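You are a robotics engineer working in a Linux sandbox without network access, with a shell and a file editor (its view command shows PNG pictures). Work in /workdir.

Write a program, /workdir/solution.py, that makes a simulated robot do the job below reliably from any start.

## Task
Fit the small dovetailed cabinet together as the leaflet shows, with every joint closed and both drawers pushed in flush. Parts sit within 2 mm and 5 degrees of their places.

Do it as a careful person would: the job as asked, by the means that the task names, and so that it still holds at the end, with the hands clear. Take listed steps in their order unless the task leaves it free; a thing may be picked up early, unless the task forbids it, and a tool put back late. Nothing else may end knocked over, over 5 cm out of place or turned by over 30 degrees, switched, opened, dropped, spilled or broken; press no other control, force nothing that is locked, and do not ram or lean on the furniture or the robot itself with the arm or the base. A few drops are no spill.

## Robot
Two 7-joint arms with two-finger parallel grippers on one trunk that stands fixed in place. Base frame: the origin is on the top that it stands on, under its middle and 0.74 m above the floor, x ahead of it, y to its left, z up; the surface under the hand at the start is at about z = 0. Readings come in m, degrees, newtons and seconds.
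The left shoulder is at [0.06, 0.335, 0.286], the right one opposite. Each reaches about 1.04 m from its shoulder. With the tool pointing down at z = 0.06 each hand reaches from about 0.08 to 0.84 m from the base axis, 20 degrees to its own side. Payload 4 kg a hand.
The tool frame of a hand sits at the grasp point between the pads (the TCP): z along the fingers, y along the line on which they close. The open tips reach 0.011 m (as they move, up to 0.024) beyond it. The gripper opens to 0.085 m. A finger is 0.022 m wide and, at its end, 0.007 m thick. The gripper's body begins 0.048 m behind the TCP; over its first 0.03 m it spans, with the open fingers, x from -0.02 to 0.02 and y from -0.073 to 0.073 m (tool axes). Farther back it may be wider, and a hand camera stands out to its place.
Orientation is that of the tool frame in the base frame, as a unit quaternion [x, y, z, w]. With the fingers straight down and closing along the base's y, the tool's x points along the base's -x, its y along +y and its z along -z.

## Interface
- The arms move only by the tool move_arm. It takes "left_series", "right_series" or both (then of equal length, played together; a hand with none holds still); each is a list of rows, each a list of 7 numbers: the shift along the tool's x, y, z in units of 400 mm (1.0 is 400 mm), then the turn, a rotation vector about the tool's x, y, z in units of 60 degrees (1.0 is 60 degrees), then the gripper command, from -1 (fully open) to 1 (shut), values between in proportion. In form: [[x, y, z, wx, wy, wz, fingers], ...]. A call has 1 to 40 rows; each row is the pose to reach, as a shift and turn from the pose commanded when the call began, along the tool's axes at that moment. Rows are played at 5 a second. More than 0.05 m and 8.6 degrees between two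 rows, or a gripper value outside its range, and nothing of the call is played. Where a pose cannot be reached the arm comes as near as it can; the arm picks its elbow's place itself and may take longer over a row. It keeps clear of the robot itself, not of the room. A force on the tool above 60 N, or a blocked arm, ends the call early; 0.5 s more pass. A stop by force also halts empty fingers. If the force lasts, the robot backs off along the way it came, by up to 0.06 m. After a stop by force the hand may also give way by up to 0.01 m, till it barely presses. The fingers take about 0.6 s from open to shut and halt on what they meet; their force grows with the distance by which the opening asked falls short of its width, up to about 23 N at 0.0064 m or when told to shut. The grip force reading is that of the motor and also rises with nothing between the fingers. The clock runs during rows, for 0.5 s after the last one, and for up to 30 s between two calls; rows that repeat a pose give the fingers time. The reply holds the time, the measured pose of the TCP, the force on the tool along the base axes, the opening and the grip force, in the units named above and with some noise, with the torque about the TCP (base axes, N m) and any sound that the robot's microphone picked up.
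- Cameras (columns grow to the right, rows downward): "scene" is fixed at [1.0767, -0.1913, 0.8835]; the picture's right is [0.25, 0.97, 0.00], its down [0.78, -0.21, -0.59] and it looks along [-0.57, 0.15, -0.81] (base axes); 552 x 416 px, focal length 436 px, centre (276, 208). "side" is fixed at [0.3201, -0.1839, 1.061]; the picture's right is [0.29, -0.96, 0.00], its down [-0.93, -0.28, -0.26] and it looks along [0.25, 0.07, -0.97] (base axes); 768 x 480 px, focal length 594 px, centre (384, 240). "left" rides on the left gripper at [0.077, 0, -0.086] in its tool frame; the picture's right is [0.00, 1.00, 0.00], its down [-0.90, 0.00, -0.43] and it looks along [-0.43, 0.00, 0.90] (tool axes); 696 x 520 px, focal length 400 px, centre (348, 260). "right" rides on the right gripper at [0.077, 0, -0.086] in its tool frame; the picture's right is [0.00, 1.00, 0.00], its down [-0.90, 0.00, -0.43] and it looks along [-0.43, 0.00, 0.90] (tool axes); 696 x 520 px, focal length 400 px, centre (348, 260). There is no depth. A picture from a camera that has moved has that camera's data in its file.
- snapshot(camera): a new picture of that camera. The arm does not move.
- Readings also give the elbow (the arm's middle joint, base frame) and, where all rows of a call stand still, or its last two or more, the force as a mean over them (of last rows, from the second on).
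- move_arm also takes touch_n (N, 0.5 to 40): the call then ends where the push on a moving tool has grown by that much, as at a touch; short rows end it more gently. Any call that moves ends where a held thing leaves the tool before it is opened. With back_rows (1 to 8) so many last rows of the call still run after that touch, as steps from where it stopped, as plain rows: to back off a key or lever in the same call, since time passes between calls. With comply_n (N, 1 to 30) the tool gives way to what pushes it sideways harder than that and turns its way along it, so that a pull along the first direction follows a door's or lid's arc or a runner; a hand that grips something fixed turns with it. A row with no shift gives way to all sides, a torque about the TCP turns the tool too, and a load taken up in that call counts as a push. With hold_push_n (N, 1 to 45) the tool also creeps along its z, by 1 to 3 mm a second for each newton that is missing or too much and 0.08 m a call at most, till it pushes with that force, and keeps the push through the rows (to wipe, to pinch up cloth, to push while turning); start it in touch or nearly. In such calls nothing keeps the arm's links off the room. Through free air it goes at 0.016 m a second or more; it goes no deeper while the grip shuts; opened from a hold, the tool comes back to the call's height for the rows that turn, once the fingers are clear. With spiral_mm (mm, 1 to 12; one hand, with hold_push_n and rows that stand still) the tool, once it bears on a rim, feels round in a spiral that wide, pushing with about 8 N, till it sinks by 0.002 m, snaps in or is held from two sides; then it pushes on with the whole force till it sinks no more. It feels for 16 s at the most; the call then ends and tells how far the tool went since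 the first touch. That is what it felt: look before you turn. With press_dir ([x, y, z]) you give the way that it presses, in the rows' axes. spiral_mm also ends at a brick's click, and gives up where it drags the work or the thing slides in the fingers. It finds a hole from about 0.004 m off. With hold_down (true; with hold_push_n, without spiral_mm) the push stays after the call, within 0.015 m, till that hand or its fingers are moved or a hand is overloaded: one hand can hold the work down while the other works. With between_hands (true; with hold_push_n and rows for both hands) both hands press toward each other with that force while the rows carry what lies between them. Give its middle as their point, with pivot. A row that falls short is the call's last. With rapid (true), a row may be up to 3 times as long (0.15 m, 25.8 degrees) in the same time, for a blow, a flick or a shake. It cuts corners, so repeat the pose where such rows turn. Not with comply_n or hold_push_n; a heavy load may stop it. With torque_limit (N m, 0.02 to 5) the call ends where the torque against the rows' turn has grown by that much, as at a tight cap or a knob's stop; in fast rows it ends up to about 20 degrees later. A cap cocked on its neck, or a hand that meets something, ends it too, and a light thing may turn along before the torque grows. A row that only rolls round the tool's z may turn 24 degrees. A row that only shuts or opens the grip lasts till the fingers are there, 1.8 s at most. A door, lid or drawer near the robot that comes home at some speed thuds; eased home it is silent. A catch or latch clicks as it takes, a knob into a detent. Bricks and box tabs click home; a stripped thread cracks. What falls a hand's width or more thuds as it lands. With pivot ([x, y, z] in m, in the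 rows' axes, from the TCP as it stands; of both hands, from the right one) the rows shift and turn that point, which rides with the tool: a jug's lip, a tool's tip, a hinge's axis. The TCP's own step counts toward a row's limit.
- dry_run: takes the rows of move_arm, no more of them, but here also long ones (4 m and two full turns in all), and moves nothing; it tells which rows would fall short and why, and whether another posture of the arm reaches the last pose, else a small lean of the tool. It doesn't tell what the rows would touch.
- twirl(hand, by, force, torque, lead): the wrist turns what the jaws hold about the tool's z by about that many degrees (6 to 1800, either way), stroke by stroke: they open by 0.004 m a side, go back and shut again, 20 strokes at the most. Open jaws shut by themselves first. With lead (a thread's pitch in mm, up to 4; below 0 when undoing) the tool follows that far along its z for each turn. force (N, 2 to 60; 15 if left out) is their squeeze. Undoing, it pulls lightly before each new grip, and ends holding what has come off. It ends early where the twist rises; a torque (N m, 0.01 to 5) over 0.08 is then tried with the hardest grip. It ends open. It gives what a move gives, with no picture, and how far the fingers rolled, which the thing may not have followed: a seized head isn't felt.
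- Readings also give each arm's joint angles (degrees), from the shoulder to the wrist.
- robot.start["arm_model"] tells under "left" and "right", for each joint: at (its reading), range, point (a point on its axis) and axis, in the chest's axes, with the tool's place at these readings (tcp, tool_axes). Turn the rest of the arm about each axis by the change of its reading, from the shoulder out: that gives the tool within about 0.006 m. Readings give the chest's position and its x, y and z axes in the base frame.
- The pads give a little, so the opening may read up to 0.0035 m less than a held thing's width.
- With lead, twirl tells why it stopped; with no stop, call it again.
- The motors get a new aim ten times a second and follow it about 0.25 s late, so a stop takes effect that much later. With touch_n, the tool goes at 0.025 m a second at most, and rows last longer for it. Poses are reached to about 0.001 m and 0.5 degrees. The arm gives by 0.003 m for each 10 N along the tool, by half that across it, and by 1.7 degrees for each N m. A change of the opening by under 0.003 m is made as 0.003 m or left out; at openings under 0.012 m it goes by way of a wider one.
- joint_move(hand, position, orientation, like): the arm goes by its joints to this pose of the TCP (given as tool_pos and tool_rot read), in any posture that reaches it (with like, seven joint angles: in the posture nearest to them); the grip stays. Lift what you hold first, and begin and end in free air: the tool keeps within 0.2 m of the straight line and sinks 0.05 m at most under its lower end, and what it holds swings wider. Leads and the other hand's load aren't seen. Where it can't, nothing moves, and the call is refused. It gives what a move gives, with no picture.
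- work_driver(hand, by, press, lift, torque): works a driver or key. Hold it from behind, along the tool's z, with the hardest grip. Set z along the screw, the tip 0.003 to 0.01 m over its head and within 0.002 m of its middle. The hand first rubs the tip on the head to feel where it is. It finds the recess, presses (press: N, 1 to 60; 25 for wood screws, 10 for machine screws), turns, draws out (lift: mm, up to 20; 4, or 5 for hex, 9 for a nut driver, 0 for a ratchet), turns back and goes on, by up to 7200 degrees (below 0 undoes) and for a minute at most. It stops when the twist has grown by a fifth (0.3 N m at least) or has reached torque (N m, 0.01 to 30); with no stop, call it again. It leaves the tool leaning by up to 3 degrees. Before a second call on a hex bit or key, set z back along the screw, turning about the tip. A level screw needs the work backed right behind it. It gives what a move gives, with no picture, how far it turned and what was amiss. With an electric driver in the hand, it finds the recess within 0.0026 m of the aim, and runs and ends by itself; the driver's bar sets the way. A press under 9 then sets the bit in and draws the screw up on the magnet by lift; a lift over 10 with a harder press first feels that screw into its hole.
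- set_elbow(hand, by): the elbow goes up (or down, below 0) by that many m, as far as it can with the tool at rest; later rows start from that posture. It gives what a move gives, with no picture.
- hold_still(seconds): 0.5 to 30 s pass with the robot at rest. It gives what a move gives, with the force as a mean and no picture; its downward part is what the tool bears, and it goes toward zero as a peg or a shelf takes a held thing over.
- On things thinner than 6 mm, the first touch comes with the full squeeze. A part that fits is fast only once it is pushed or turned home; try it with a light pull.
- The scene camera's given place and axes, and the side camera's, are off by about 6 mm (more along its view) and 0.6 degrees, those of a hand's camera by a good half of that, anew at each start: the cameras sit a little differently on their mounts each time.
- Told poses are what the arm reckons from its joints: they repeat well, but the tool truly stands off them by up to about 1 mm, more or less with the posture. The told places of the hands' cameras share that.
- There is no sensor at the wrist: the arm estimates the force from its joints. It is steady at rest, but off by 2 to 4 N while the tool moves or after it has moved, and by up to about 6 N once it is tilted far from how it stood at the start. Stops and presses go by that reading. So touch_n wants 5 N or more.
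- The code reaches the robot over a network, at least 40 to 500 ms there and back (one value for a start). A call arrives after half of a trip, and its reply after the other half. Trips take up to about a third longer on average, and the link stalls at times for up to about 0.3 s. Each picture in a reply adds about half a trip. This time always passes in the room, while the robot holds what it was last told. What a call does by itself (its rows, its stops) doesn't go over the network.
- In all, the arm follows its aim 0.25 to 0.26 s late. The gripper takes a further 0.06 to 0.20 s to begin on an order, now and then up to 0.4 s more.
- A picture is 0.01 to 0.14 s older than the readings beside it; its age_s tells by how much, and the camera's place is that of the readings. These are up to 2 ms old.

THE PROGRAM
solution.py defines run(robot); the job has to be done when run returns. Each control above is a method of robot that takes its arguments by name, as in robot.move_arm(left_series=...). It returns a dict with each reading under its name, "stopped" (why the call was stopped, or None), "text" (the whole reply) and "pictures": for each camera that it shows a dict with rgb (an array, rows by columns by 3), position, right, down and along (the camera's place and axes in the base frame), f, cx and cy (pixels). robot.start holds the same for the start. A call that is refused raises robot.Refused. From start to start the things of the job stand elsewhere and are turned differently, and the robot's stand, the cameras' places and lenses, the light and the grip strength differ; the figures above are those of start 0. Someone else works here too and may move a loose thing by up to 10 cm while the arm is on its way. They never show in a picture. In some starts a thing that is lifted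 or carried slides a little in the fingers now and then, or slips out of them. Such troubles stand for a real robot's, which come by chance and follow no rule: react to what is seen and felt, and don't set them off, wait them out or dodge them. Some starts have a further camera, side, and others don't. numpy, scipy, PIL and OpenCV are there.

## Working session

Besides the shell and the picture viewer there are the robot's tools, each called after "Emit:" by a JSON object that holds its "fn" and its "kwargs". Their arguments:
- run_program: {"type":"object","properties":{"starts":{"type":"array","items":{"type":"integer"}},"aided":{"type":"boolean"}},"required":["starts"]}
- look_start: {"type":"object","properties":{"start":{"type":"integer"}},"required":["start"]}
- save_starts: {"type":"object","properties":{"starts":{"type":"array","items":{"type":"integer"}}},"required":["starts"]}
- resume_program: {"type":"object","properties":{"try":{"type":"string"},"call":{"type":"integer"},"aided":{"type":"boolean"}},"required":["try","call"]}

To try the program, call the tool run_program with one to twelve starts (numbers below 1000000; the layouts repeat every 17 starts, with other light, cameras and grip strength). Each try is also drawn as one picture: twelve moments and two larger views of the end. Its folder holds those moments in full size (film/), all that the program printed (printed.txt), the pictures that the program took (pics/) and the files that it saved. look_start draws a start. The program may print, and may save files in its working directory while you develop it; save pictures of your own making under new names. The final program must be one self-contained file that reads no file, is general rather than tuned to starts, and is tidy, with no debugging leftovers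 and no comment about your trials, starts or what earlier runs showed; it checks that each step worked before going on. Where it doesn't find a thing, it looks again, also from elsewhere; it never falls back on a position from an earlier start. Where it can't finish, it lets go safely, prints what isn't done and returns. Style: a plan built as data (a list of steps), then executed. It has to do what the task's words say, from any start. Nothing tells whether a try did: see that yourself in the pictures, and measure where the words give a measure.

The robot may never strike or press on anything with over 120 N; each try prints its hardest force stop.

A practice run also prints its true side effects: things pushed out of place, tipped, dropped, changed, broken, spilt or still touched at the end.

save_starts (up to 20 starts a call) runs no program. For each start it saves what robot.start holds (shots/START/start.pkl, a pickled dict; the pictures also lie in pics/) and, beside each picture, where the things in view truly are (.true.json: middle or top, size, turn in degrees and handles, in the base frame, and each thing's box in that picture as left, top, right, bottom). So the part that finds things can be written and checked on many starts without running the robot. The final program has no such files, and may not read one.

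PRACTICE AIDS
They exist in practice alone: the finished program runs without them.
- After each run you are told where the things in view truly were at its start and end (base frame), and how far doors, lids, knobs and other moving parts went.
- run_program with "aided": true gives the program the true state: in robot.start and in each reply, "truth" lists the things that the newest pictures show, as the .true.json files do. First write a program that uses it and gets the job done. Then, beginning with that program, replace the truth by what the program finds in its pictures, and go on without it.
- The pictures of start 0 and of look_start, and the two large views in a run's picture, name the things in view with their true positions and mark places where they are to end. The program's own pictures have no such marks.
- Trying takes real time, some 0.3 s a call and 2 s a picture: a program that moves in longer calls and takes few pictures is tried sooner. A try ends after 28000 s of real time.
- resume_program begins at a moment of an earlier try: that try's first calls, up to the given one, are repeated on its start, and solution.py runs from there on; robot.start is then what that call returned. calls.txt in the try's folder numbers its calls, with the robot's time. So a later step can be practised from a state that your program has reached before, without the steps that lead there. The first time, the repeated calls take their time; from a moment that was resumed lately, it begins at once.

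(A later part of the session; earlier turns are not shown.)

```bash
cd /workdir; cat src/a_shapes.py
```

```text
"""Fit the dovetailed cabinet together with two arms and their hand cameras.

Lengths are in mm, angles in degrees, forces in N and poses are 4 x 4 matrices in the base frame.
The cabinet's own axes are x along its length, y toward its back and z up.
"""
import contextlib
import copy
import functools
import itertools
from collections import Counter, namedtuple

import cv2
import numpy as np
from numpy.linalg import inv, norm
from scipy.optimize import least_squares
from scipy.sparse.csgraph import dijkstra
from scipy.spatial import cKDTree
from scipy.spatial.transform import Rotation


class Trouble(Exception):
    """An action could not be done or did not have its effect."""


class Refusal(Trouble):
    """The robot would not begin a move."""


def first(candidates):
    """The first candidate that is something, or None."""
    return next(filter(None, candidates), None)


# ---------------------------------------------------------------------------------- poses

X, Y, Z = np.eye(3)


def frame(position, axes=np.eye(3)):
    result = np.zeros(np.broadcast_shapes(np.shape(position)[:-1], np.shape(axes)[:-2]) + (4, 4))
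    result[..., :3, :3], result[..., :3, 3], result[..., 3, 3] = axes, position, 1
    return result


def pose(x=0., y=0., z=0., rx=0., ry=0., rz=0.):
    return frame((x, y, z), Rotation.from_rotvec((rx, ry, rz), degrees=True).as_matrix())


def twist(motion):
    """The six numbers that pose() turns into this motion."""
    return np.r_[motion[:3, 3], Rotation.from_matrix(motion[:3, :3]).as_rotvec(degrees=True)]


def gap(one, other):
    """Distance and angle between two poses."""
    change = twist(inv(one) @ other)
    return norm(change[:3]), norm(change[3:])


def carry(motion, points):
    return points @ np.swapaxes(motion[..., :3, :3], -1, -2) + motion[..., None, :3, 3]


def unit(vectors):
    return vectors / np.maximum(norm(vectors, axis=-1, keepdims=True), 1e-9)


def spin(axis, angles):
    """Rotations about a coordinate axis by angles in radians."""
    i, j = (axis + 1) % 3, (axis + 2) % 3
    result = np.zeros(np.shape(angles) + (3, 3))
    result[..., axis, axis] = 1
    result[..., i, i] = result[..., j, j] = np.cos(angles)
    result[..., j, i], result[..., i, j] = np.sin(angles), -np.sin(angles)
    return result


def rigid(axes):
    return Rotation.from_matrix(axes).as_matrix()


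def heading_of(direction):
    return np.degrees(np.arctan2(direction[1], direction[0]))


HALF_TURNS = [pose(), pose(rz=180), pose(rx=180), pose(ry=180)]


# --------------------------------------------------------------------------------- shapes

TABLE, WALNUT, MAPLE, CHERRY, BLACK, OAK, PAPER, OTHER = range(8)


class Prism:
    """A convex solid through some outlines, each given with its level along one axis."""

    def __init__(self, sections, material, axis=2, rounded=False):
        count, bands = len(sections[0][1]), len(sections) - 1
        self.corners = np.vstack([np.insert(np.array(outline, float), axis, level, axis=1) for level, outline in sections])
        self.material, self.rounded, self.faces, self.edges = material, rounded, [], []
        for base, i in itertools.product(range(0, bands * count, count), range(count)):
            a, b = base + i, base + (i + 1) % count
            self.faces.append([a, b, b + count, a + count])
            self.edges += [(a, b, a, a - count if base else -2), (b, b + count, a, b)]
        self.edges += [(a + count, b + count, a, -1) for a, b, *_ in self.faces[-count:]]
        self.faces += [list(range(count)), list(range(-count, 0))]
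        a, b, c = self.corners[[face[:3] for face in self.faces]].transpose(1, 0, 2)
        normals = unit(np.cross(b - a, c - a))
        normals *= np.sign((normals * (a - self.corners.mean(0))).sum(1))[:, None]
        self.planes = np.c_[normals, (normals * a).sum(1)]

    def edge_samples(self, step):
        """For each sample its place, the stretch of edge that it stands for, and the normals on either side."""
        for number, (a, b, one, other) in enumerate(self.edges):
            start, whole = self.corners[a], self.corners[b] - self.corners[a]
            count = int(max(norm(whole) / step + 1, 0 if self.rounded else min(norm(whole), 4)))
            for share in (np.arange(count) + 0.5) / count:
                yield (start + share * whole, whole / count, self.planes[one, :3], self.planes[other, :3]), number

    def face_samples(self, step):
        for index, face in enumerate(self.faces):
            corners, normal = self.corners[face], self.planes[index, :3]
            axes = np.array([unit(corners[1] - corners[0]), np.cross(normal, unit(corners[1] - corners[0]))])
            others = np.delete(self.planes, index, axis=0)
            for offset in itertools.product(*(spaced(size - 2, step) for size in np.ptp(corners @ axes.T, axis=0))):
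                point = corners.mean(0) + offset @ axes
                if (others[:, :3] @ point < others[:, 3] - 0.1).all():
                    yield point, normal


def spaced(length, step):
    count = max(1, int(length / step) + 1)
    return (np.arange(count) - (count - 1) / 2) * step


def drawn_out(outline, levels, material, **options):
    return Prism([(level, outline) for level in levels], material, **options)


def block(xs, ys, zs, material):
    return drawn_out([(xs[0], ys[0]), (xs[1], ys[0]), (xs[1], ys[1]), (xs[0], ys[1])], zs, material)


def circle(u, v, radius):
    return [(u + radius * np.cos(a), v + radius * np.sin(a)) for a in np.radians(np.arange(15, 360, 30))]


def both(half):
    return -half, half


class Shape:
    """Prisms joined into one body, with sample points on its creases and on its faces."""

    def __init__(self, prisms, step=2., boxes=None):
        most = max(len(prism.planes) for prism in prisms)
        self.planes = np.array([np.resize(prism.planes, (most, 4)) for prism in prisms])
        self.boxes = np.array(boxes or [(prism.corners.min(0), prism.corners.max(0)) for prism in prisms])
        self.corners = np.vstack([prism.corners for prism in prisms])
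        self.low, self.high = self.boxes[:, 0].min(0), self.boxes[:, 1].max(0)
        self.materials = np.array([prism.material for prism in prisms])

        edges = [(sample, number * len(prisms) + index, prism.rounded)
                 for index, prism in enumerate(prisms) for sample, number in prism.edge_samples(step)]
        samples, line, rounded = (np.array(values) for values in zip(*edges))
        point, stretch, one, other = samples.transpose(1, 0, 2)
        along = unit(stretch)
        ring = np.array([self.material_at(point + 0.1 * (np.cos(a) * one + np.sin(a) * np.cross(along, one)))
                         for a in np.radians(np.arange(22.5, 360, 45))])
        air = (ring < 0).sum(0)
        flat = (air == 4) & ((ring == ring.max(0)).sum(0) == 4) & ~rounded
        keep = (air > 0) & (air < 8) & ~flat
        self.edge, self.stretch, self.line, self.rounded = point[keep], stretch[keep], line[keep], rounded[keep]
        self.flanks = np.stack([one, other], axis=1)[keep]

        faces = [(sample, prism.material) for prism in prisms for sample in prism.face_samples(2 * step)]
        point, normal = np.array([sample for sample, _ in faces]).transpose(1, 0, 2)
        keep = self.material_at(point + 0.01 * normal) < 0
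        self.face, self.facing = point[keep], normal[keep]
        self.material = np.array([material for _, material in faces])[keep]

    def material_at(self, points):
        inside = (np.einsum('spi,ni->nsp', self.planes[..., :3], points) < self.planes[..., 3]).all(2)
        return np.where(inside, self.materials, -1).max(1)

    def hides(self, points, eye):
        """Which points the body hides from an eye, all in its own frame."""
        rays, centre = eye - points, (self.low + self.high) / 2
        share = (((centre - points) * rays).sum(1) / (rays * rays).sum(1)).clip(0, 1)
        near = norm(points + share[:, None] * rays - centre, axis=1) < norm(self.high - centre)
        normals, offsets = self.planes[..., :3], self.planes[..., 3] - 0.05
        heights = offsets - np.einsum('spi,ni->nsp', normals, points[near])
        slopes = normals @ eye - offsets + heights + 1e-9
        enter = np.where(slopes < 0, heights / slopes, 0).max(2).clip(0, None)
        leave = np.where(slopes > 0, heights / slopes, 1).min(2).clip(None, 1)
        near[near] = (leave - enter > 1e-4).any(1)
        return near


def board(groove_floor):
    """Bottom or top: a walnut board with two tails at each end and a groove that stops short of the back."""
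    prisms = [block(both(4.55), (19.55, 30), both(5), WALNUT), block(both(4.55), (-30, 19.55), groove_floor, WALNUT)]
    for sx in both(1):
        prisms.append(block((sx * 4.55, sx * 59.6), both(30), both(5), WALNUT))
        for sy in both(1):
            tail = np.array([(59.6, 6.05), (70, 4.25), (70, 25.75), (59.6, 24.05)]) * (sx, sy)
            prisms.append(drawn_out(tail, both(5), WALNUT))
    return prisms


def holes(y, top):
    return [drawn_out(circle(x, y, 3.5), (top - 1, top + 0.02), OTHER) for x in both(22)]


def side():
    prisms = [block(both(5), (-30, 19.45), both(19.9), MAPLE), block(both(5), (24.1, 30), both(19.9), MAPLE),
              block((-0.9, 5), (19.45, 24.1), both(19.9), MAPLE)]
    for heights in ((19.9, 29.65), (-29.65, -19.9)):
        prisms.append(drawn_out([(-5, -5.45), (5, -3.8), (5, 3.8), (-5, 5.45)], heights, MAPLE))
        prisms += [drawn_out([(-5, s * 24.6), (5, s * 26.1), (5, s * 30), (-5, s * 30)], heights, MAPLE) for s in both(1)]
    return prisms


def drawer():
    prisms = [block(both(27.55), (-18, -12.15), both(19.5), CHERRY), block(both(23.55), (26.3, 30), both(19.5), MAPLE),
              block(both(23.55), (-12.15, 26.3), (-19.5, -15.5), OTHER),
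              drawn_out(circle(0, 0, 6.1), (-30.4, -25), OTHER, axis=1, rounded=True),
              drawn_out(circle(0, 0, 2.3), (-25, -18), OTHER, axis=1, rounded=True)]
    for s in both(1):
        wall = [(s * 27.25, -12.15), (s * 27.25, 29), (s * 26.25, 30), (s * 23.55, 30), (s * 23.55, -12.15)]
        prisms.append(drawn_out(wall, both(19.5), MAPLE))
    return prisms


def handle():
    def section(radius):
        centres = [(3, 11.5), (-3, 11.5), (-3, 7.5), (3, 7.5)]
        return [(y + radius * np.cos(a), z + radius * np.sin(a)) for quarter, (y, z) in enumerate(centres)
                for a in np.radians(90 * quarter + np.array([0, 30, 60, 90]))]

    ends = [(-36, 0.3), (-35.6, 1.5), (-34.5, 2.6), (-33, 3)]
    prisms = [Prism([(x, section(radius)) for x, radius in ends + [(-x, radius) for x, radius in ends[::-1]]],
                    BLACK, axis=0, rounded=True)]
    for x in both(22):
        prisms += [Prism([(-7.3, circle(x, 0, 5.55)), (4.5, circle(x, 0, 4.5))], BLACK, rounded=True),
                   drawn_out(circle(x, 0, 2.9), (-14.5, -7.3), MAPLE, rounded=True)]
    return prisms


def jig():
    stops = [block((s * 71.3, s * 84.6), both(18.2), (9, 15), MAPLE) for s in both(1)]
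    return stops + [block(both(100.5), both(60.5), (0, 9), OAK), block(both(42.3), (31.3, 44.6), (9, 15), MAPLE)]


def leaflet():
    return [drawn_out([(-96.5, 0), (-94.5, 0), (59, 265), (57, 265)], both(210), PAPER, axis=0)]


SHAPES = {
    'jig': Shape(jig()),
    'wide rack': Shape([block(both(80), both(42), (0, 18), OAK)]),
    'long rack': Shape([block(both(80), (-64, 20), (0, 18), OAK)] + holes(-44, 18)),
    'leaflet': Shape(leaflet(), step=6., boxes=[[(-210, -97 + 0.58 * z, 0), (210, 97, z + 15)] for z in range(0, 265, 15)]),
    'wall': Shape([block(both(2000), (0, 500), both(2000), OTHER)], step=2000.),
    'bottom': Shape(board((-5, 1.65))),
    'side': Shape(side()),
    'back panel': Shape([block(both(63.5), both(1.9), both(19.85), CHERRY)]),
    'divider': Shape([block(both(3.85), both(24.3), both(22.8), CHERRY)]),
    'top': Shape(board((-1.65, 5)) + holes(0, 5)),
    'handle': Shape(handle()),
    'drawer': Shape(drawer()),
}


Mouth = namedtuple('Mouth', 'frame size beside')
Mouth.__doc__ = """Where a groove comes out of a face: a frame with z outward, a patch's half size, and where wood lies beside it."""

MOUTHS = {
    'top': [Mouth(pose(y=-30, z=-3.2, rx=90), (2.5, 0.4), ((-10, 0), (10, 0)))],
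    'side': [Mouth(pose(ry=turn) @ pose(s * 3, 21.6, 19.9), (0.9, 1), ((-s * 5.5, 0), (0, -6))) for s, turn in ((-1, 0), (1, 180))],
}


class Thing:
    """Something on the table. Its rest is a pose in which it lies level, wherever that is, or None if it lies askew.

    It may stand in a fixture, and it has a home in the cabinet once it is fitted. A doubtful thing may have been moved,
    a lost one has been, and of one that is not oriented it is not known yet which way its groove runs.
    """

    def __init__(self, kind, at, rest=np.eye(4)):
        self.kind, self.shape, self.pose, self.rest = kind, SHAPES[kind], at, rest
        self.fixture = self.home = self.origin = None
        self.doubtful, self.lost, self.oriented = False, False, kind not in MOUTHS

    def lose(self):
        self.doubtful, self.lost, self.oriented = True, True, self.kind not in MOUTHS
        self.rest = self.fixture = self.home = None

    @property
    def centre(self):
        return self.pose[:3, 3]

    def surrounds(self, point):
        local = carry(inv(self.pose), point)
        return ((local > self.shape.boxes[:, 0].min(0) - 3) & (local < self.shape.boxes[:, 1].max(0) + 3)).all()

    @contextlib.contextmanager
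    def moved_to(self, at):
        """Think of the thing as lying somewhere else for a while."""
        real, self.pose = self.pose, at
        try:
            yield
        finally:
            self.pose = real

    def hides(self, points, eye):
        local = carry(inv(self.pose), np.vstack([points, eye]))
        return self.shape.hides(local[:-1], local[-1])

    def overlap(self, others):
        """The share of its surface that would lie inside other things or under the table."""
        points = carry(self.pose, self.shape.face - 1.5 * self.shape.facing)[::3]
        inside = points[:, 2] < -1
        for other in others:
            inside |= other.shape.material_at(carry(inv(other.pose), points)) >= 0
        return inside.mean()

    def levelled(self):
        """Its pose without any error in height and tilt."""
        if self.rest is None:
            return self.pose
        axes = (self.pose @ inv(self.rest))[:3, :3]
        heading = np.degrees(np.arctan2(axes[1, 0] - axes[0, 1], axes[0, 0] + axes[1, 1]))
        return frame((*self.centre[:2], self.rest[2, 3]), (pose(rz=heading) @ self.rest)[:3, :3])
```

```bash
cd /workdir; cat src/b_vision.py
```

```text
# --------------------------------------------------------------------------------- vision

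CAMERA = pose(76.9, 0, -86.3, ry=-25.5) @ pose(rz=90)

# Upward faces against the table: mean and spread of log(red / green), log(blue / green) and log(green).
COLOURS = {
    TABLE: ((0, 0, 0), (.03, .04, .25)),
    WALNUT: ((.115, .095, -.42), (.04, .05, .18)),
    MAPLE: ((-.10, .08, .38), (.04, .04, .14)),
    CHERRY: ((.18, .02, -.17), (.045, .05, .16)),
    BLACK: ((-.11, .22, -.80), (.06, .07, .25)),
    OAK: ((-.04, .05, -.13), (.025, .03, .22)),
    PAPER: ((-.18, .24, .40), (.04, .04, .18)),
}

Group = namedtuple('Group', 'things frame spread')
Group.__doc__ = """Things that may be off together, and by how much along and about the axes of a frame."""


class Lens:
    """What a hand camera's told data leave out: how it sits on its mount and how bright edges bleed."""

    def __init__(self):
        self.origin, self.mount, self.bleed = np.zeros(3), np.eye(4), -0.15
        self.table_colour, self.calibrated = None, False


class View:
    """A picture from a hand camera, with the parts of it that the robot covers masked out."""

    def __init__(self, picture, lens):
        axes = rigid(np.array([picture[name] for name in ('right', 'down', 'along')]).T)
        self.told, self.lens = frame(1000 * np.array(picture['position']) - lens.origin, axes), lens
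        self.hand = self.told @ inv(CAMERA)
        self.focal, self.middle = picture['f'], np.array([picture['cx'], picture['cy']]) - 0.5
        self.rgb = np.asarray(picture['rgb'], np.float32) / 255
        self.light = cv2.GaussianBlur(self.rgb ** 2.2, (0, 0), 0.6)
        self.free = np.zeros(self.rgb.shape[:2], np.uint8)
        self.free[5:-5, 5:-5] = 1

    @property
    def pose(self):
        return self.told @ self.lens.mount

    def likeness(self):
        """For each material a picture of how well each pixel has its colour, from 0 to 1."""
        red, green, blue = np.log(cv2.GaussianBlur(self.rgb, (0, 0), 0.7) + 0.015).transpose(2, 0, 1)
        colour = np.dstack([red - green, blue - green, green])
        if self.lens.table_colour is None:
            shown, table = colour[self.free > 0][::7], np.array([0.25, -0.32, -0.72])
            for width in (2, 2, 1.5, 1, 1):
                weights = np.exp(-np.square((shown - table) / (width * np.array([.06, .06, .5]))).sum(1))
                table = np.average(shown, axis=0, weights=weights + 1e-12)
            self.lens.table_colour = table
        colour -= self.lens.table_colour
        alike = np.float32([np.exp(-np.square((colour - mean) / spread).sum(2) / 8) for mean, spread in COLOURS.values()])
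        alike[PAPER] = cv2.morphologyEx(alike[PAPER], cv2.MORPH_CLOSE, np.ones((41, 41), np.uint8))
        return alike

    def project(self, points):
        local = (points - self.pose[:3, 3]) @ self.pose[:3, :3]
        return local[..., :2] / np.maximum(local[..., 2:], 1) * self.focal + self.middle, local

    def rays(self, columns, rows):
        return unit(np.c_[(np.c_[columns, rows] - self.middle) / self.focal, np.ones(len(rows))]) @ self.pose[:3, :3].T

    def mask(self, spheres):
        centres, radii = spheres[:, :3] - self.pose[:3, 3], spheres[:, 3] * 1.1 + 1.5
        outside = norm(centres, axis=1) > radii
        tangents = np.sqrt(np.square(centres[outside]).sum(1) - radii[outside] ** 2)
        rows, columns = np.mgrid[1:self.free.shape[0] + 1:3, 1:self.free.shape[1] + 1:3]
        covered = (self.rays(columns.ravel(), rows.ravel()) @ centres[outside].T > tangents).any(1).reshape(rows.shape)
        self.free[covered.repeat(3, 0).repeat(3, 1)[:self.free.shape[0], :self.free.shape[1]]] = 0

    def unmask(self, polygon):
        cv2.fillConvexPoly(self.free[:-4], self.project(polygon)[0].round().astype(np.int32), 1)

    @staticmethod
    def pick(image, pixels):
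        columns, rows = np.moveaxis((pixels + 0.5).astype(int), -1, 0)
        return image[rows.clip(0, image.shape[0] - 1), columns.clip(0, image.shape[1] - 1)]

    def sees(self, points, things):
        seen = self.pick(self.free, self.project(points)[0]) > 0
        seen &= points[:, 2] > -3
        for thing in things:
            seen[seen] = ~thing.hides(points[seen], self.pose[:3, 3])
        return seen

    def edges_in_sight(self, thing, things):
        """Indices of the thing's edge samples that show; of round parts only the outline does."""
        shape = thing.shape
        rays = unit((inv(thing.pose) @ self.pose)[:3, 3] - shape.edge)
        facing = np.einsum('nfi,ni->nf', shape.flanks, rays)
        index = np.flatnonzero((~shape.rounded | (facing.prod(1) < 0)) & (abs((rays * unit(shape.stretch)).sum(1)) < 0.97))
        return index[self.sees(carry(thing.pose, shape.edge[index]), things)]

    def outline(self, thing, index):
        """Edge samples in the base frame and in the picture, their normals there, and their weights.

        A long edge counts for no more than a short one, since it is off as a whole if it is off at all.
        """
        points, line = carry(thing.pose, thing.shape.edge[index]), thing.shape.line[index]
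        pixels = self.project(points)[0]
        stretch = self.project(points + thing.shape.stretch[index] @ thing.pose[:3, :3].T)[0] - pixels
        lengths = norm(stretch, axis=1)
        return points, pixels, unit(stretch)[:, ::-1] * (1, -1), lengths / np.bincount(line, lengths)[line].clip(20, None)

    def ridges(self):
        """For eight directions a picture of how near each pixel is to a clear edge with that normal, from 0 to 1."""
        shade = cv2.GaussianBlur(255 * self.rgb, (0, 0), 1)
        across, down, result = cv2.Sobel(shade, -1, 1, 0) / 8, cv2.Sobel(shade, -1, 0, 1) / 8, []
        for angle in np.arange(8) * np.pi / 8:
            normal, along = (norm(across * np.cos(a) + down * np.sin(a), axis=2) for a in (angle, angle + np.pi / 2))
            clear = ((normal - 1.5 * along - 2) / 5).clip(0, 1).astype(np.float32)
            result.append(cv2.GaussianBlur(cv2.dilate(clear, np.ones((5, 5))), (0, 0), 2.5))
        return np.array(result)

    def rough_match(self, shape, poses):
        """For many poses of a shape at once, roughly what share of its edges the picture has."""
        index = np.random.default_rng(0).permutation(len(shape.edge))
        index = index[np.bincount(shape.line)[shape.line[index]] * np.linspace(0, 1, len(index)) < 3]
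        edge, stretch, flanks = shape.edge[index], shape.stretch[index], shape.flanks[index]
        eyes = (inv(poses) @ self.pose)[:, :3, 3]
        facing = np.einsum('nfi,pi->pnf', flanks, eyes) > (flanks * edge[:, None]).sum(2)
        pixels, ends = (self.project(carry(poses, points))[0] for points in (edge, edge + stretch))
        seen = np.where(shape.rounded[index], facing.sum(2) == 1, facing.any(2)) & (self.pick(self.free, pixels) > 0)
        turn = np.round(np.arctan2(*np.moveaxis((ends - pixels) * (-1, 1), -1, 0)) * 8 / np.pi).astype(int) % 8
        columns, rows = np.moveaxis((pixels + 0.5).astype(int).clip(0, np.array(self.free.shape[::-1]) - 1), -1, 0)
        return (seen * self.ridges[turn, rows, columns]).sum(1) / (seen.sum(1) + 0.05 * len(index))

    def nearest_edges(self, pixels, normals, reach):
        """For each sample: how far along its normal the likeliest edge lies, its strength and its contrast."""
        steps = np.arange(-reach - 1, reach + 1.01, 0.5)
        profile = 0
        for aside in range(-2, 3):
            spots = (pixels + aside * normals[:, ::-1] * (1, -1))[:, None] + steps[:, None] * normals[:, None]
            profile = profile + cv2.remap(self.light, spots.astype(np.float32), None, cv2.INTER_CUBIC) / 5
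        shade = 255 * profile.clip(0, None) ** (1 / 2.2)
        slope, strength = (norm(values[:, 2:] - values[:, :-2], axis=2) for values in (profile, shade))
        steps, rows = steps[1:-1], np.arange(len(pixels))
        peak = np.pad((slope[:, 1:-1] >= slope[:, :-2]) & (slope[:, 1:-1] > slope[:, 2:]), ((0, 0), (1, 1)))
        merit = peak * np.sqrt(strength) * np.exp(-(steps / reach) ** 2)
        best = merit.argmax(1).clip(1, len(steps) - 2)
        before, at, after = (slope[rows, best + k] for k in (-1, 0, 1))
        offset = steps[best] + 0.25 * (before - after) / np.minimum(before - 2 * at + after, -1e-9)
        behind, ahead = (shade[rows, (best + k).clip(0, len(steps) + 1)].mean(1) for k in (-2, 4))
        found = merit.max(1) > 0
        return offset * found, strength[rows, best] * found, (ahead - behind) / (ahead + behind + 1)


def crowded(pixels, normals):
    """Which samples have a different edge so close beside them that the two blur together."""
    pairs = cKDTree(pixels).query_pairs(4., output_type='ndarray').T
    result = np.zeros(len(pixels), bool)
    for one, other in (pairs, pairs[::-1]):
        across = abs(((pixels[other] - pixels[one]) * normals[one]).sum(1))
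        result[one[(across > 0.3) & (across < 3.2) & (abs((normals[one] * normals[other]).sum(1)) > 0.7)]] = True
    return result


def fit(views, groups, scenery, reaches=(8, 5, 3, 2, 2), lens=None):
    """Move the groups, and if given the lens, till the things' edges lie on the edges in the views."""
    things = list(dict.fromkeys(thing for group in groups for thing in group.things))
    blockers = list(dict.fromkeys(things + list(scenery)))
    spreads = [value for group in groups for value in group.spread] + [6, 6, 8, .6, .6, .6, .3] * bool(lens)
    prior, total = 1 / np.square(spreads), np.zeros(len(spreads))
    for count, reach in enumerate(reaches):
        if count % 2 == 0:
            sight = {(view, thing): view.edges_in_sight(thing, blockers) for view in views for thing in things}
        parts = [part for view in views for part in edge_equations(view, things, sight, groups, reach, lens)]
        if not parts:
            return
        slopes, offsets, trust = (np.concatenate(values) for values in zip(*parts))
        change = np.zeros(len(total))
        for softness in np.linspace(reach, max(reach / 5, 0.35), 8):
            weighted = slopes.T * trust / (1 + ((offsets - slopes @ change) / softness) ** 2)
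            change = np.linalg.solve(weighted @ slopes + np.diag(prior), weighted @ offsets - prior * total)
        total += change
        for index, group in enumerate(groups):
            motion = group.frame @ pose(*change[6 * index:6 * index + 6]) @ inv(group.frame)
            for thing in group.things:
                thing.pose = motion @ thing.pose
        if lens:
            lens.mount, lens.bleed = lens.mount @ pose(*change[-7:-1]), lens.bleed + change[-1]


def edge_equations(view, things, sight, groups, reach, lens):
    """How each unknown moves each edge sample along its normal, how far it should move, and its weight."""
    shown = [thing for thing in things if len(sight[view, thing])]
    if not shown:
        return
    owner = np.repeat(np.arange(len(shown)), [len(sight[view, thing]) for thing in shown])
    points, pixels, normals, weights = (np.concatenate(values) for values in
                                        zip(*(view.outline(thing, sight[view, thing]) for thing in shown)))
    offsets, strength, contrast = view.nearest_edges(pixels, normals, reach)
    local = view.project(points)[1]
    pull = np.c_[normals, -(normals * local[:, :2]).sum(1) / local[:, 2]] * view.focal / local[:, 2:]
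    columns = []
    for group in groups:
        member = np.array([thing in group.things for thing in shown])[owner, None]
        push = member * (pull @ view.pose[:3, :3].T @ group.frame[:3, :3])
        columns += [push, np.radians(np.cross(carry(inv(group.frame), points), push))]
    if lens:
        columns += [-pull, -np.radians(np.cross(local, pull)), -contrast[:, None]]
    trust = 12 * weights * ((strength - 3) / 12).clip(0, 1) * np.where(crowded(pixels, normals), 0.1, 1)
    yield np.hstack(columns), offsets + view.lens.bleed * contrast, trust


def reconcile(views, sightings, things, lens):
    """Set the lens and move the things over the table so that each view shows their corners at the sighted pixels."""
    corners, centre = carry(things[0].pose, things[0].shape.corners), frame(things[0].centre)

    def motion(values):
        return centre @ pose(*values[6:8], rz=values[8]) @ inv(centre)

    def misses(values):
        lens.mount, moved = pose(*values[:6]), carry(motion(values), corners)
        return np.concatenate([values / (6, 6, 8, .6, .6, .6, 10, 10, 3)]
                              + [(view.project(moved)[0] - pixels).ravel() / 4 for view, pixels in zip(views, sightings)])

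    best = least_squares(misses, np.zeros(9)).x
    lens.mount = pose(*best[:6])
    for thing in things:
        thing.pose = motion(best) @ thing.pose


def placings(places):
    """Poses from rows of x, y, z, two tilts and a heading."""
    angles = np.radians(places[..., 3:])
    return frame(places[..., :3], spin(2, angles[..., 2]) @ spin(0, angles[..., 0]) @ spin(1, angles[..., 1]))


class Pattern:
    """The colours that some things show from above, in a level frame at their most telling patch."""

    def __init__(self, *things):
        points, normals, materials = (np.concatenate(values) for values in zip(*(
            (carry(thing.pose, thing.shape.face), thing.shape.facing @ thing.pose[:3, :3].T, thing.shape.material)
            for thing in things)))
        up = (normals[:, 2] > 0.45) & (materials != OTHER)
        for thing in things:
            up[up] = ~thing.hides(points[up], 5000 * Z)
        points, normals, materials = points[up], normals[up], materials[up]
        self.key = next(material for material in (PAPER, WALNUT, CHERRY, BLACK, MAPLE) if material in materials)
        patch, slope = points[materials == self.key], unit(normals[materials == self.key].mean(0))
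        anchor = patch[norm(patch - patch.mean(0), axis=1).argmin()]
        self.height, self.size = anchor[2], np.sqrt(np.linalg.eigvalsh(np.cov(patch.T)).clip(1, None))[1:]
        random, count = np.random.default_rng(0), int(50 + self.size[0])
        around = patch[random.integers(len(patch), size=5000)] + random.normal(0, 4 + self.size[0] / 8, (5000, 3))
        around -= np.outer((around - anchor) @ slope, slope)
        self.border = around[cKDTree(patch).query(around)[0] > 5 + self.size[0] / 15][:count] - anchor
        self.patches = [(material, random.permutation(points[materials == material])[:count] - anchor)
                        for material in set(materials.tolist())]
        self.things, self.offset = things, frame(-anchor)

    def match(self, views, places):
        """How well the pictures have the pattern at each place, from 0 to 1."""
        poses, score = placings(places), 1
        for material, points in self.patches + [(None, self.border)]:
            points, agreed, shown = carry(poses, points), 0, 0
            for view in views:
                pixels = view.project(points)[0]
                alike = view.pick(view.likeness[self.key if material is None else material], pixels)
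                free = view.pick(view.free, pixels)
                agreed, shown = agreed + free * (1 - alike if material is None else alike), shown + free
            share = np.where(shown, agreed / np.maximum(shown, 1), 0.03).sum(1) / np.where(shown, 1, 0.2).sum(1)
            score = score * share ** (1 if material in (None, self.key) else 0.5)
        return score

    def seeds(self, view, scenery, pitch, lift):
        """Points so far over the pattern's height where the picture has its telling colour."""
        rays = view.rays(*np.nonzero((view.likeness[self.key] > 0.35) & (view.free > 0))[::-1])
        rays = rays[rays[:, 2] < -0.28]
        points = view.pose[:3, 3] + rays * ((self.height + lift - view.pose[2, 3]) / rays[:, 2:])
        points = points[np.unique(np.round(points[:, :2] / pitch), axis=0, return_index=True)[1]]
        return points[view.sees(points, scenery) & (norm(points, axis=1) < 1150)]

    def guesses(self, views, scenery, askew=False, count=5):
        """The things as they would stand at the best few distinct places: flat on the table, or else askew."""
        random, pitch = np.random.default_rng(0), max(2.5, self.size[0] / 4)
        seeds = np.vstack([self.seeds(view, scenery, pitch, lift) for view in views for lift in range(0, 1 + 72 * askew, 6)])
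        for view in views if askew else ():
            seeds = seeds[view.pick(view.likeness[self.key] * view.free, view.project(seeds)[0]) > 0.2]
            seeds = seeds[view.sees(seeds - 3 * Z, scenery)]
        seeds = random.permutation(seeds)[:2000]
        headings = np.arange(0, 360, 15) + random.uniform(0, 15, (len(seeds), 1))
        places = np.c_[np.repeat(seeds, 24, axis=0), random.normal(0, 16 * askew, (headings.size, 2)), headings.ravel()]
        scores, scatter = self.match(views, places), (pitch, pitch, pitch * askew, 8 * askew, 8 * askew, 7)
        for _ in range(count):
            if scores.max(initial=0) < 0.05:
                return
            best = places[scores.argmax()]
            scores[(norm((places - best)[:, :3], axis=1) < 3 * pitch + self.size[1] / 2)
                   & (np.cos(np.radians(places[:, 5] - best[5])) > 0.8)] = 0
            for scale in np.repeat((1.5, 1, 0.6, 0.35, 0.2), 1 + askew):
                tries = best + scale * random.normal(0, scatter, (200, 6))
                best = tries[self.match(views, tries).argsort()[-8:]].mean(0)
            yield [Thing(thing.kind, placings(best) @ self.offset @ thing.pose, None if askew else thing.pose) for thing in self.things]


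def edge_evidence(views, things, scenery):
    """How many of the things' edges the pictures confirm, and how many are in sight."""
    blockers, confirmed, shown = list(dict.fromkeys(things + scenery)), 0, 0.5
    for view, thing in itertools.product(views, things):
        if len(index := view.edges_in_sight(thing, blockers)):
            _, pixels, normals, weights = view.outline(thing, index)
            offsets, strength, _ = view.nearest_edges(pixels, normals, 2)
            confirmed += weights @ (((strength - 3) / 6).clip(0, 1) * np.exp(-(offsets / 1.2) ** 2))
            shown += weights.sum()
    return confirmed, shown


def edge_grade(views, things, scenery):
    return np.divide(*edge_evidence(views, things, scenery))


def hunt(views, thing, poses, spread, scenery, count=8):
    """Put the thing at the one of many poses that the views confirm best once it is fitted; returns that grade.

    Of poses that look alike, the one nearest to where the thing was wins.
    """
    def remoteness(at):
        return 0.004 * norm(carry(at, landmarks) - was, axis=-1).mean(-1)

    landmarks = np.array([thing.shape.low, thing.shape.high, thing.shape.low * (1, -1, 1)])
    was = carry(thing.pose, landmarks)
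    scores = np.concatenate([sum(view.rough_match(thing.shape, batch) for view in views)
                             for batch in np.array_split(poses, len(poses) // 1000 + 1)]) - remoteness(poses)
    corners, found = carry(poses, landmarks), []
    for _ in range(count):
        best = scores.argmax()
        scores[abs(corners - corners[best]).max((1, 2)) < 3] = -np.inf
        thing.pose = poses[best]
        fit(views, [Group([thing], frame(thing.centre, views[0].hand[:3, :3]), spread)], scenery)
        found.append((edge_grade(views, [thing], scenery), thing.pose))
    grade, thing.pose = max(found, key=lambda entry: entry[0] - remoteness(entry[1]))
    return grade


def tilt_to_fit(views, thing, grade, scenery):
    """Let a thing lie askew if the views confirm that clearly better than its grade so far; returns the grade then."""
    level = thing.pose
    fit(views, [Group([thing], frame(thing.centre), (4, 4, 3, 8, 8, 5))], scenery, (8, 5, 3, 2, 2))
    if (askew := edge_grade(views, [thing], scenery)) > grade + 0.1:
        thing.rest = None
        return askew
    thing.pose = level
    return grade


def mouth_contrast(view, at, mouth, scenery):
    """How much a groove's mouth at this pose differs in colour from the wood beside it, or None if that does not show."""
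    patch, colours = np.array(list(itertools.product((-1, 0, 1), repeat=2))) * mouth.size, []
    if unit(view.pose[:3, 3] - at[:3, 3]) @ at[:3, 2] < 0.45:
        return None
    for middle in ((0, 0), *mouth.beside):
        points = carry(at, np.insert(patch + middle, 2, 0, axis=1))
        if not view.sees(points + 0.3 * at[:3, 2], scenery).all():
            return None
        pixels = view.project(points)[0][None].astype(np.float32)
        colours.append(np.log(cv2.remap(view.light, pixels, None, cv2.INTER_LINEAR).mean((0, 1)) ** (1 / 2.2) + 0.01))
    return abs(np.array(colours[1:]) - colours[0]).max(1).min()


def colour_grade(views, things, scenery):
    """How well the things' upward faces have their colours, and how much of what is around them is table."""
    blockers, own, around = list(dict.fromkeys(things + scenery)), [], []
    ring = things[0].centre * (1, 1, 0) + np.insert(circle(0, 0, norm(things[0].shape.high) + 15), 2, 0, axis=1)
    for view in views:
        alike = view.likeness.transpose(1, 2, 0)
        around += list(view.pick(alike, view.project(ring[view.sees(ring, blockers)])[0])[:, [TABLE, OAK]].max(1))
        for thing in things:
            up = (thing.shape.facing @ thing.pose[2, :3] > 0.45) & (thing.shape.material != OTHER)
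            points = carry(thing.pose, thing.shape.face[up])
            seen = view.sees(points, blockers)
            own += list(view.pick(alike, view.project(points[seen])[0])[np.arange(seen.sum()), thing.shape.material[up][seen]])
    return (sum(own) + 1) / (len(own) + 2), (sum(around) + 0.5) / (len(around) + 1)


Find = namedtuple('Find', 'support grade things')
Find.__doc__ = """Things as pictures seem to show them: by how many more edges speak for it than against, and by what share."""


def finds(patterns, views, scenery, askew=False, spread=(8, 8, 4, .5, .5, 5)):
    """Each way in which one of the patterns might be in the views."""
    def judged(things):
        (confirmed, shown), (own, around) = edge_evidence(views, things, scenery), colour_grade(views, things, scenery)
        confirmed *= min(1, own / 0.7) ** 0.5 * min(1, around / 0.4) * (things[0].overlap(scenery) < 0.35)
        return Find(confirmed - 0.4 * shown, confirmed / shown, [copy.copy(thing) for thing in things])

    shakes = placings(np.random.default_rng(0).normal(0, (2.5, 2.5, 2.5, 5, 5, 5), (2000, 6)))
    for pattern in patterns:
        for things in pattern.guesses(views, scenery, askew):
            if askew:
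                hunt(views, things[0], things[0].pose @ shakes, (3, 3, 3, 5, 5, 5), scenery, count=2)
                yield judged(things)
            elif not any(other.surrounds(things[0].centre) for other in scenery):
                for reaches in ((4, 3, 2), (14, 10, 6, 3, 2)):
                    fit(views, [Group(things, frame(things[0].centre), spread)], scenery, reaches)
                    yield judged(things)


def best_of(candidates, least=0.6):
    """The things of the best supported find that has at least this grade, or None."""
    best = max((find for find in candidates if find.grade > least), key=lambda find: find.support, default=None)
    return best and best.things
```

```bash
cd /workdir; cat src/c_arms.py
```

```text
# ----------------------------------------------------------------------------------- arms

FULL_OPENING = 85.
MARGIN = 18.
HOVER = 65.
SLIDES = np.array([pose(x, 0, z, ry=turn) for x, z, turn in
                   itertools.product(np.arange(-15, 16, 1.5), np.arange(-9, 22, 1.5), np.arange(-54, 55, 3))])
PARKED = np.array([0., -5, 0, 60, 0, 60, 0])
SWIVELS = np.array(list(itertools.product(np.arange(-90, 91, 10), both(1), both(1))), float).T
MAST = np.array([(0, 0, 25, 62), (0, 0, 60, 55), (50, 0, 85, 30), (-50, 0, 85, 35), (-100, 0, 85, 35), (-130, 0, 850, 130)]
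                + [(*point, 26) for point in np.linspace((-10, 0, 84), (-155, 0, 690), 20)], float)


def fingertip(width):
    """How far the tips reach beyond the tool point at this opening."""
    return 11 + 57.15 * (np.sqrt(1 - (width / 114.3 - 0.103) ** 2) - 0.767)


def hand_spheres(width):
    """The hand as spheres (x, y, z, radius) in the tool frame."""
    tip, pad = fingertip(width), width / 2
    finger = [(x, pad + 3.3, tip - back, 3.3) for x in (-7.7, -2.6, 2.6, 7.7) for back in (3.3, 9)]
    finger += [(x, pad + 6.3, tip - back, 6.3) for x in both(4.7) for back in (12, 19, 26, 33)]
    finger += [(x, pad + 24, tip - 47, 10) for x in both(5)]
    finger += [(x, *point, 8) for x in (-11.5, 0, 11.5) for point in np.linspace((pad + 8, tip - 42), (13, -80), 4)]
    finger += [(0, *point, 15) for point in np.linspace((pad + 24, tip - 55), (52 + width / 8, -66 - width / 5), 3)]
    body = [(0, y, -68, 20) for y in (-20, 0, 20)] + [(0, 0, z, 41) for z in (-125, -160, -200, -240)]
    body += [(-42, y, z, 19) for y in both(8) for z in (-95, -112)] + [(83, 0, -100, 24), (55, 0, -117, 14)]
    body += [(62, y, -156, 26) for y in both(22)]
    return np.array(finger + [(x, -y, z, radius) for x, y, z, radius in finger] + body)


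def slit(width):
    """A strip beyond the hand that its camera sees between the fingers' links, in the tool frame."""
    return np.array([(-30, -1, 5), (-30, 1, 5), (-90, 1, 5), (-90, -1, 5)]) * (1, width / 2 + 1, 1)


def as_spheres(points):
    return np.insert(points, 3, 0, axis=1)


def placed(motion, spheres):
    centres = carry(motion, spheres[:, :3])
    return np.concatenate([centres, np.broadcast_to(spheres[:, 3:], centres.shape[:-1] + (1,))], axis=-1)


def clearance(spheres, things, balls=()):
    """For each row of spheres, its least distance from the table, the things and further spheres."""
    centres, radii = spheres[..., :3], spheres[..., 3]
    least = centres[..., 2] - radii
    for thing in things:
        local = carry(inv(thing.pose), centres)
        near = norm(local - local.clip(thing.shape.low, thing.shape.high), axis=-1) - radii < 60
        local, boxes = local[near][:, None], thing.shape.boxes
        beyond = np.maximum(boxes[:, 0] - local, local - boxes[:, 1])
        distance = norm(beyond.clip(0, None), axis=-1) + beyond.max(-1).clip(None, 0)
        least[near] = np.minimum(least[near], distance.min(1, initial=99) - radii[near])
    if len(balls):
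        distance, index = cKDTree(balls[:, :3]).query(centres, k=3)
        least = np.minimum(least, (distance - balls[index, 3]).min(-1) - radii)
    return least.min(-1)


class Linkage:
    """Forward and inverse kinematics of an arm whose joints roll and pitch by turns."""

    def __init__(self, model, chest):
        points, axes = 1000 * np.array(model['point'] + [model['tcp']]), unit(np.array(model['axis'] + model['tool_axes']))
        for joint in range(6, -1, -1):
            back = Rotation.from_rotvec(-model['at'][joint] * axes[joint], degrees=True).as_matrix()
            points[joint + 1:] = (points[joint + 1:] - points[joint]) @ back.T + points[joint]
            axes[joint + 1:] = axes[joint + 1:] @ back.T
        self.points, self.limits = points + 1000 * np.array(chest), np.array(model['range'])
        self.signs, self.tool_axes = np.sign(axes[:7].sum(1)), np.round(axes[7:].T)
        self.shoulder = np.r_[self.points[0, :2], self.points[1, 2]]
        self.lengths = np.diff(self.points[1::2, 2])

    def forward(self, postures):
        """The joints' places and the tool's pose."""
        angles, axes = np.radians(postures) * self.signs, np.eye(3)
        places = [np.broadcast_to(self.points[0], angles.shape[:-1] + (3,))]
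        for joint, link in enumerate(np.diff(self.points, axis=0)):
            axes = axes @ spin(2 - joint % 2, angles[..., joint])
            places.append(places[-1] + axes @ link)
        return np.stack(places, axis=-2), frame(places[-1], axes @ self.tool_axes)

    def inverse(self, tool):
        """A posture for each entry of SWIVELS, and how far each stays from its nearest joint limit."""
        swivel, shoulder_flip, wrist_flip = np.radians(SWIVELS[0])[:, None], SWIVELS[1], SWIVELS[2]
        upper, fore, hand = self.lengths
        aim = np.tile(tool[:3, 3], (len(swivel), 1))
        for _ in range(5):
            reach = aim - hand * tool[:3, 2] - self.shoulder
            span = norm(reach, axis=1, keepdims=True).clip(upper - fore + 10, upper + fore - 0.1)
            ahead = unit(reach)
            aside = unit(np.cross(Z, ahead))
            share = (upper ** 2 + span ** 2 - fore ** 2) / (2 * upper * span)
            up = share * ahead + np.sqrt(1 - share ** 2) * (np.cos(swivel) * np.cross(ahead, aside) + np.sin(swivel) * aside)
            angles = [np.arctan2(shoulder_flip * up[:, 1], shoulder_flip * up[:, 0]), shoulder_flip * np.arccos(up[:, 2])]
            axes = spin(2, angles[0]) @ spin(1, angles[1])
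            out = np.einsum('nji,nj->ni', axes, unit(span * ahead - upper * up))
            angles += [np.arctan2(out[:, 1], out[:, 0]), np.arccos(out[:, 2])]
            rest = np.swapaxes(axes @ spin(2, angles[2]) @ spin(1, angles[3]), 1, 2) @ tool[:3, :3] @ self.tool_axes.T
            angles += [np.arctan2(wrist_flip * rest[:, 1, 2], wrist_flip * rest[:, 0, 2]),
                       wrist_flip * np.arccos(rest[:, 2, 2].clip(-1, 1)),
                       np.arctan2(wrist_flip * rest[:, 2, 1], -wrist_flip * rest[:, 2, 0])]
            postures = np.degrees(np.stack(angles, axis=1)) * self.signs
            miss = tool[:3, 3] - self.forward(postures)[0][:, -1]
            aim += miss
        room = np.minimum(postures - self.limits[:, 0], self.limits[:, 1] - postures) * (1, 2, 1, 2, 1, 2, 1)
        return postures, np.where(norm(miss, axis=1) < 2, room.min(1), -99)

    def spheres(self, postures):
        """The moving links as spheres."""
        places = self.forward(postures)[0]
        shoulder, elbow, wrist = places[..., 1, :], places[..., 3, :], places[..., 5, :]
        centres = np.concatenate([np.linspace(shoulder, elbow, 8, axis=-2)[..., 2:, :],
                                  np.linspace(elbow, wrist, 6, axis=-2)[..., 1:, :]], axis=-2)
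        return np.insert(centres, 3, 54, axis=-1)

    @property
    def column(self):
        return np.array([(*self.shoulder[:2], height, 50) for height in range(20, 240, 36)])


class Arm:
    """One arm with its gripper and camera."""

    def __init__(self, cell, name):
        self.cell, self.name, self.lens = cell, name, Lens()
        self.linkage = Linkage(cell.reading['arm_model'][name], cell.reading['chest position'])
        self.lens.origin = View(cell.reading['pictures'][name], self.lens).hand[:3, 3] - self.pose[:3, 3]
        self.aim, self.opening = self.pose, FULL_OPENING
        self.held = self.grip = self.anchor = self.span = None
        self.trail, self.dead_ends = [], []

    def read(self, what):
        return np.array(self.cell.reading[f'{self.name}_{what}'], float)

    @property
    def posture(self):
        return self.read('joint angles')

    @property
    def width(self):
        return 1000 * float(self.read('width'))

    @property
    def pose(self):
        return frame(1000 * self.read('tool_pos'), Rotation.from_quat(self.read('tool_rot')).as_matrix())

    @property
    def parked(self):
        return self.pose[2, 3] > 700

    @property
    def load(self):
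        return self.held and (self.held, self.grip)

    @property
    def spheres(self):
        return np.vstack([self.linkage.spheres(self.posture), placed(self.pose, hand_spheres(self.width))])

    def call(self, control, **arguments):
        """Use a control of the robot; returns why it stopped early, if it did."""
        try:
            self.cell.reading = getattr(self.cell.robot, control)(**arguments)
        except self.cell.robot.Refused as refusal:
            raise Refusal(f'the {self.name} arm refused {control}: {refusal}') from refusal
        if part := self.held:
            part.pose = self.pose @ self.grip
            if self.width < self.span - 2.5:
                self.held, self.aim, self.trail = None, self.pose, self.trail or [pose(z=HOVER) @ self.pose]
                part.pose = frame((*part.centre[:2], 15), part.pose[:3, :3])
                part.lose()
                self.dead_ends.clear()
                raise Trouble(f'the {part.kind} slipped out of the {self.name} hand')
        return self.cell.reading['stopped']

    def look(self):
        view = View(self.cell.robot.snapshot(camera=self.name)['pictures'][self.name], self.lens)
        view.mask(np.vstack([self.spheres, self.cell.rest_of_robot(self)]))
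        view.unmask(carry(view.hand, slit(self.width)))
        if self.held:
            self.held.pose = view.hand @ self.grip
        return view

    def line(self, goal, step=15., **options):
        """Move the tool straight to a pose, by about step in each row; returns why it stopped early, if it did."""
        start, change = self.aim, twist(inv(self.aim) @ goal)
        count = int(np.ceil(max(norm(change[:3]), 3 * norm(change[3:])) / step).clip(1, 39))
        shares = np.minimum(np.arange(1, count + 2) / count, 1)
        rows = np.insert(np.outer(shares, change / np.repeat((400, 60), 3)), 6, 1 - 2 * self.opening / FULL_OPENING, axis=1)
        stop = self.call('move_arm', **{f'{self.name}_series': rows.tolist()}, **options)
        self.aim = goal
        if stop:
            done = twist(inv(start) @ self.pose) @ change / max(change @ change, 1e-6)
            self.aim = start @ pose(*np.clip(done, 0, 1) * change)
            if gap(self.aim, self.pose)[0] > 5:
                self.aim = self.pose
        return stop

    def fingers(self, opening):
        self.opening = float(np.clip(opening, 0, FULL_OPENING))
        self.line(self.aim)

    def advance(self, goal, step):
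        """Feel straight ahead into a tight place, and remember the way out."""
        self.trail.append(self.aim)
        if stop := self.line(goal, step, touch_n=9):
            raise Trouble(f'the {self.name} hand met something: {stop}')

    def back_out(self, keep=0):
        while len(self.trail) > keep:
            goal = self.trail.pop()
            if gap(self.aim, goal)[0] > 0.5 and (stop := self.line(goal, 8)):
                raise Trouble(f'the {self.name} hand does not come away: {stop}')

    def take(self, part, grip):
        self.held, self.grip, self.anchor, self.span = part, grip, grip, self.width
        part.rest = part.fixture = None

    def let_go(self):
        self.held, self.trail = None, [self.aim @ pose(z=-HOVER)]
        self.fingers(self.width + 12)
        self.back_out()

    def follow(self, view):
        """Measure how the held part sits in the fingers, where it may have slid."""
        part, things = self.held, self.cell.things
        part.pose = view.hand @ self.anchor
        fit([view], [Group([part], view.hand, (.5, .3, .5, .3, .5, .3))], things, (4, 3, 2, 2))
        grade, still = edge_grade([view], [part], things), part.pose
        if grade < 0.8:
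            slid = hunt([view], part, view.hand @ SLIDES @ self.anchor, (2, .3, 2, .3, 3, .3), things)
            if slid > grade + 0.1:
                grade, self.anchor = slid, inv(view.hand) @ part.pose
            else:
                part.pose = still
        self.grip = inv(view.hand) @ part.pose
        if grade < 0.38:
            raise Trouble(f'the {part.kind} is not to be made out in the hand')

    def body(self, width, load=None):
        """The hand and what it holds, given as (thing, grip), as spheres in the tool frame."""
        spheres = hand_spheres(width)
        if load:
            points = carry(load[1], np.vstack([load[0].shape.edge[::4], load[0].shape.face[::6]]))
            spheres = np.vstack([spheres, as_spheres(points)])
        return spheres

    def room(self, postures, body):
        """For each posture the whole arm's clearance from known things, and its height over the unknown ones."""
        spheres = np.concatenate([self.linkage.spheres(postures), placed(self.linkage.forward(postures)[1], body)], axis=-2)
        return np.c_[clearance(spheres, self.cell.obstacles(self.held), self.cell.rest_of_robot(self)),
                     (spheres[..., 2] - spheres[..., 3]).min(-1) - self.cell.floor]

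    def stance(self, poses, start=None):
        """The easiest posture at the first pose from which the arm can go straight through the others, and its cost."""
        postures, room = (np.array(values) for values in zip(*map(self.linkage.inverse, poses)))
        room, jump = room.min(0), abs(np.diff(postures, axis=0)).max((0, 2), initial=0)
        way = abs(postures[0] - (self.posture if start is None else start))
        bend = abs(postures[..., [3, 5]]).min((0, 2))
        costs = (0.25 * abs(SWIVELS[0]) + 0.06 * way.max(1) + 0.02 * way.sum(1) + 0.1 * jump
                 + (25 - room).clip(0, None) + (30 - bend).clip(0, None) + (abs(postures[0, :, 0]) - 90).clip(0, None))
        tried = abs(postures[0] - np.reshape(self.dead_ends, (-1, 1, 7)))[..., :4].max(2).min(0, initial=99) < 15
        usable = np.flatnonzero((room > 7) & (jump < 50) & (bend > 12) & ~tried)
        for index in usable[costs[usable].argsort()]:
            links = self.linkage.spheres(postures[:, index])
            if clearance(links, self.cell.obstacles(self.held), self.cell.stand).min() > 20:
                return postures[0, index], costs[index]
        return None, np.inf

    def route(self, goal):
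        """Postures that lead to the goal with nothing in the way, found on a map of postures higher up; or None."""
        body, random = self.body(max(self.width, self.opening), self.load), np.random.default_rng(0)
        ends = np.array([self.posture, goal])
        wanted, places = self.room(ends, body) - 2, self.linkage.forward(ends)[1][:, :3, 3]
        nodes = list(ends)
        for scatter, share, lift in itertools.product((0, 6, 12, 20, 30), (0, 0.5, 1), (0.04, 0.1, 0.18, 0.3, 0.6, 1)):
            node = ends[0] + share * (ends[1] - ends[0]) + random.normal(0, scatter, 7)
            node[1::2] += lift * (PARKED - node)[1::2]
            nodes.append(node.clip(*(self.linkage.limits - both(5)).T))
        nodes = np.array(nodes)

        def free(postures):
            away = norm(self.linkage.forward(postures)[1][:, None, :3, 3] - places, axis=2)
            return (self.room(postures, body) > (wanted + 0.2 * away[..., None]).min(1).clip(None, MARGIN)).all(1)

        @functools.cache
        def passable(a, b):
            postures = np.linspace(nodes[a], nodes[b], int(abs(nodes[b] - nodes[a]).max() / 1.5) + 3)
            tools = self.linkage.forward(postures)[1][:, :3, 3]
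            return (norm(tools - np.linspace(tools[0], tools[-1], len(tools)), axis=1).max() < 180
                    and tools[:, 2].min() > tools[[0, -1], 2].min() - 40 and free(postures[::5]).all() and free(postures).all())

        nodes = np.vstack([ends, nodes[2:][free(nodes[2:])]])
        costs = 25 + norm(nodes[:, None] - nodes, axis=2)
        while (previous := dijkstra(costs, indices=1, return_predecessors=True)[1])[0] >= 0:
            path = [0]
            while path[-1] != 1:
                path.append(previous[path[-1]])
            if not (blocked := first(edge for edge in zip(path, path[1:]) if not passable(*sorted(edge)))):
                return list(nodes[path[1:]])
            costs[blocked] = costs[blocked[::-1]] = np.inf

    def travel(self, choose):
        """Go to the posture that choose() gives, asking again while it proves to be a dead end."""
        self.back_out()
        for _ in range(5):
            if (goal := choose()) is None:
                raise Trouble(f'the {self.name} arm does not reach')
            self.dead_ends.append(goal)
            if route := self.route(goal):
                break
        else:
            raise Trouble(f'the {self.name} arm has no free way')
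        for start, end in zip([self.posture] + route, route):
            if abs(end - start).max() > 0.5:
                self.swing(start, end)
        self.dead_ends.pop()

    def swing(self, start, end):
        """Move by the joints; a way that is long, or that the arm will not go at once, is gone in two halves."""
        way, tool = abs(end - start).max(), self.linkage.forward(end)[1]
        if way < 100:
            with contextlib.suppress(Refusal):
                stop = self.call('joint_move', hand=self.name, position=(tool[:3, 3] / 1000).tolist(), like=end.tolist(),
                                 orientation=Rotation.from_matrix(tool[:3, :3]).as_quat().tolist())
                self.aim = self.pose if stop else tool
                if stop:
                    raise Trouble(f'the {self.name} arm was stopped on its way: {stop}')
                return
        if way < 6:
            raise Trouble(f'the {self.name} arm will not go on')
        self.swing(start, (start + end) / 2)
        self.swing((start + end) / 2, end)

    def go(self, poses):
        """Go to the first pose, in a posture from which the arm can go straight through the others."""
        self.travel(lambda: self.stance(poses)[0])

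    def park(self):
        """Raise the arm out of the other one's way, turned aside as far as a wall demands."""
        if not self.parked:
            postures = np.array([(swing, *PARKED[1:6], self.posture[6].clip(-160, 160)) for swing in (0, 12, -12, 25, -25)])
            self.travel(lambda: postures[self.room(postures, self.body(self.opening, self.load))[:, 0].clip(None, 12).argmax()])

    def viewpoint(self, target, distances, elevations, headings):
        """The easiest posture that aims the camera at the target, and its cost; earlier choices are preferred."""
        body, things, best = self.body(FULL_OPENING), self.cell.obstacles(self.held), (None, np.inf)
        for (far, distance), (low, elevation), heading in itertools.product(enumerate(distances), enumerate(elevations), headings):
            if 12 * (far + low) > best[1]:
                continue
            tool = frame(target) @ pose(rz=heading) @ pose(ry=90 + elevation) @ pose(z=-distance, rz=90) @ inv(CAMERA)
            spheres = placed(tool, body)
            if (clearance(spheres, things, self.cell.stand) > MARGIN and (spheres[:, 2] - spheres[:, 3]).min() > self.cell.floor + 10
                    and self.cell.in_sight(target, tool)):
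                posture, cost = self.stance([tool])
                best = min(best, (posture, cost + 12 * (far + low)), key=lambda choice: choice[1])
        return best

    def look_at(self, target, distances, elevations, headings=range(0, 360, 30)):
        self.travel(lambda: self.viewpoint(target, distances, elevations, headings)[0])
        self.line(self.aim)
        return self.look()

    def look_around(self, target, ranges, elevations):
        """Pictures of a point, one for each choice of distances, from sides as far apart as the arm can manage."""
        used = []
        for distances in ranges:
            for apart in (100, 70, 40, 0):
                headings = [heading for heading in range(0, 360, 15)
                            if all(abs((heading - other + 180) % 360 - 180) >= apart for other in used)]
                with contextlib.suppress(Trouble):
                    view = self.look_at(target, distances, elevations, headings)
                    used.append(heading_of(view.pose[:3, 2]))
                    yield view
                    break
```

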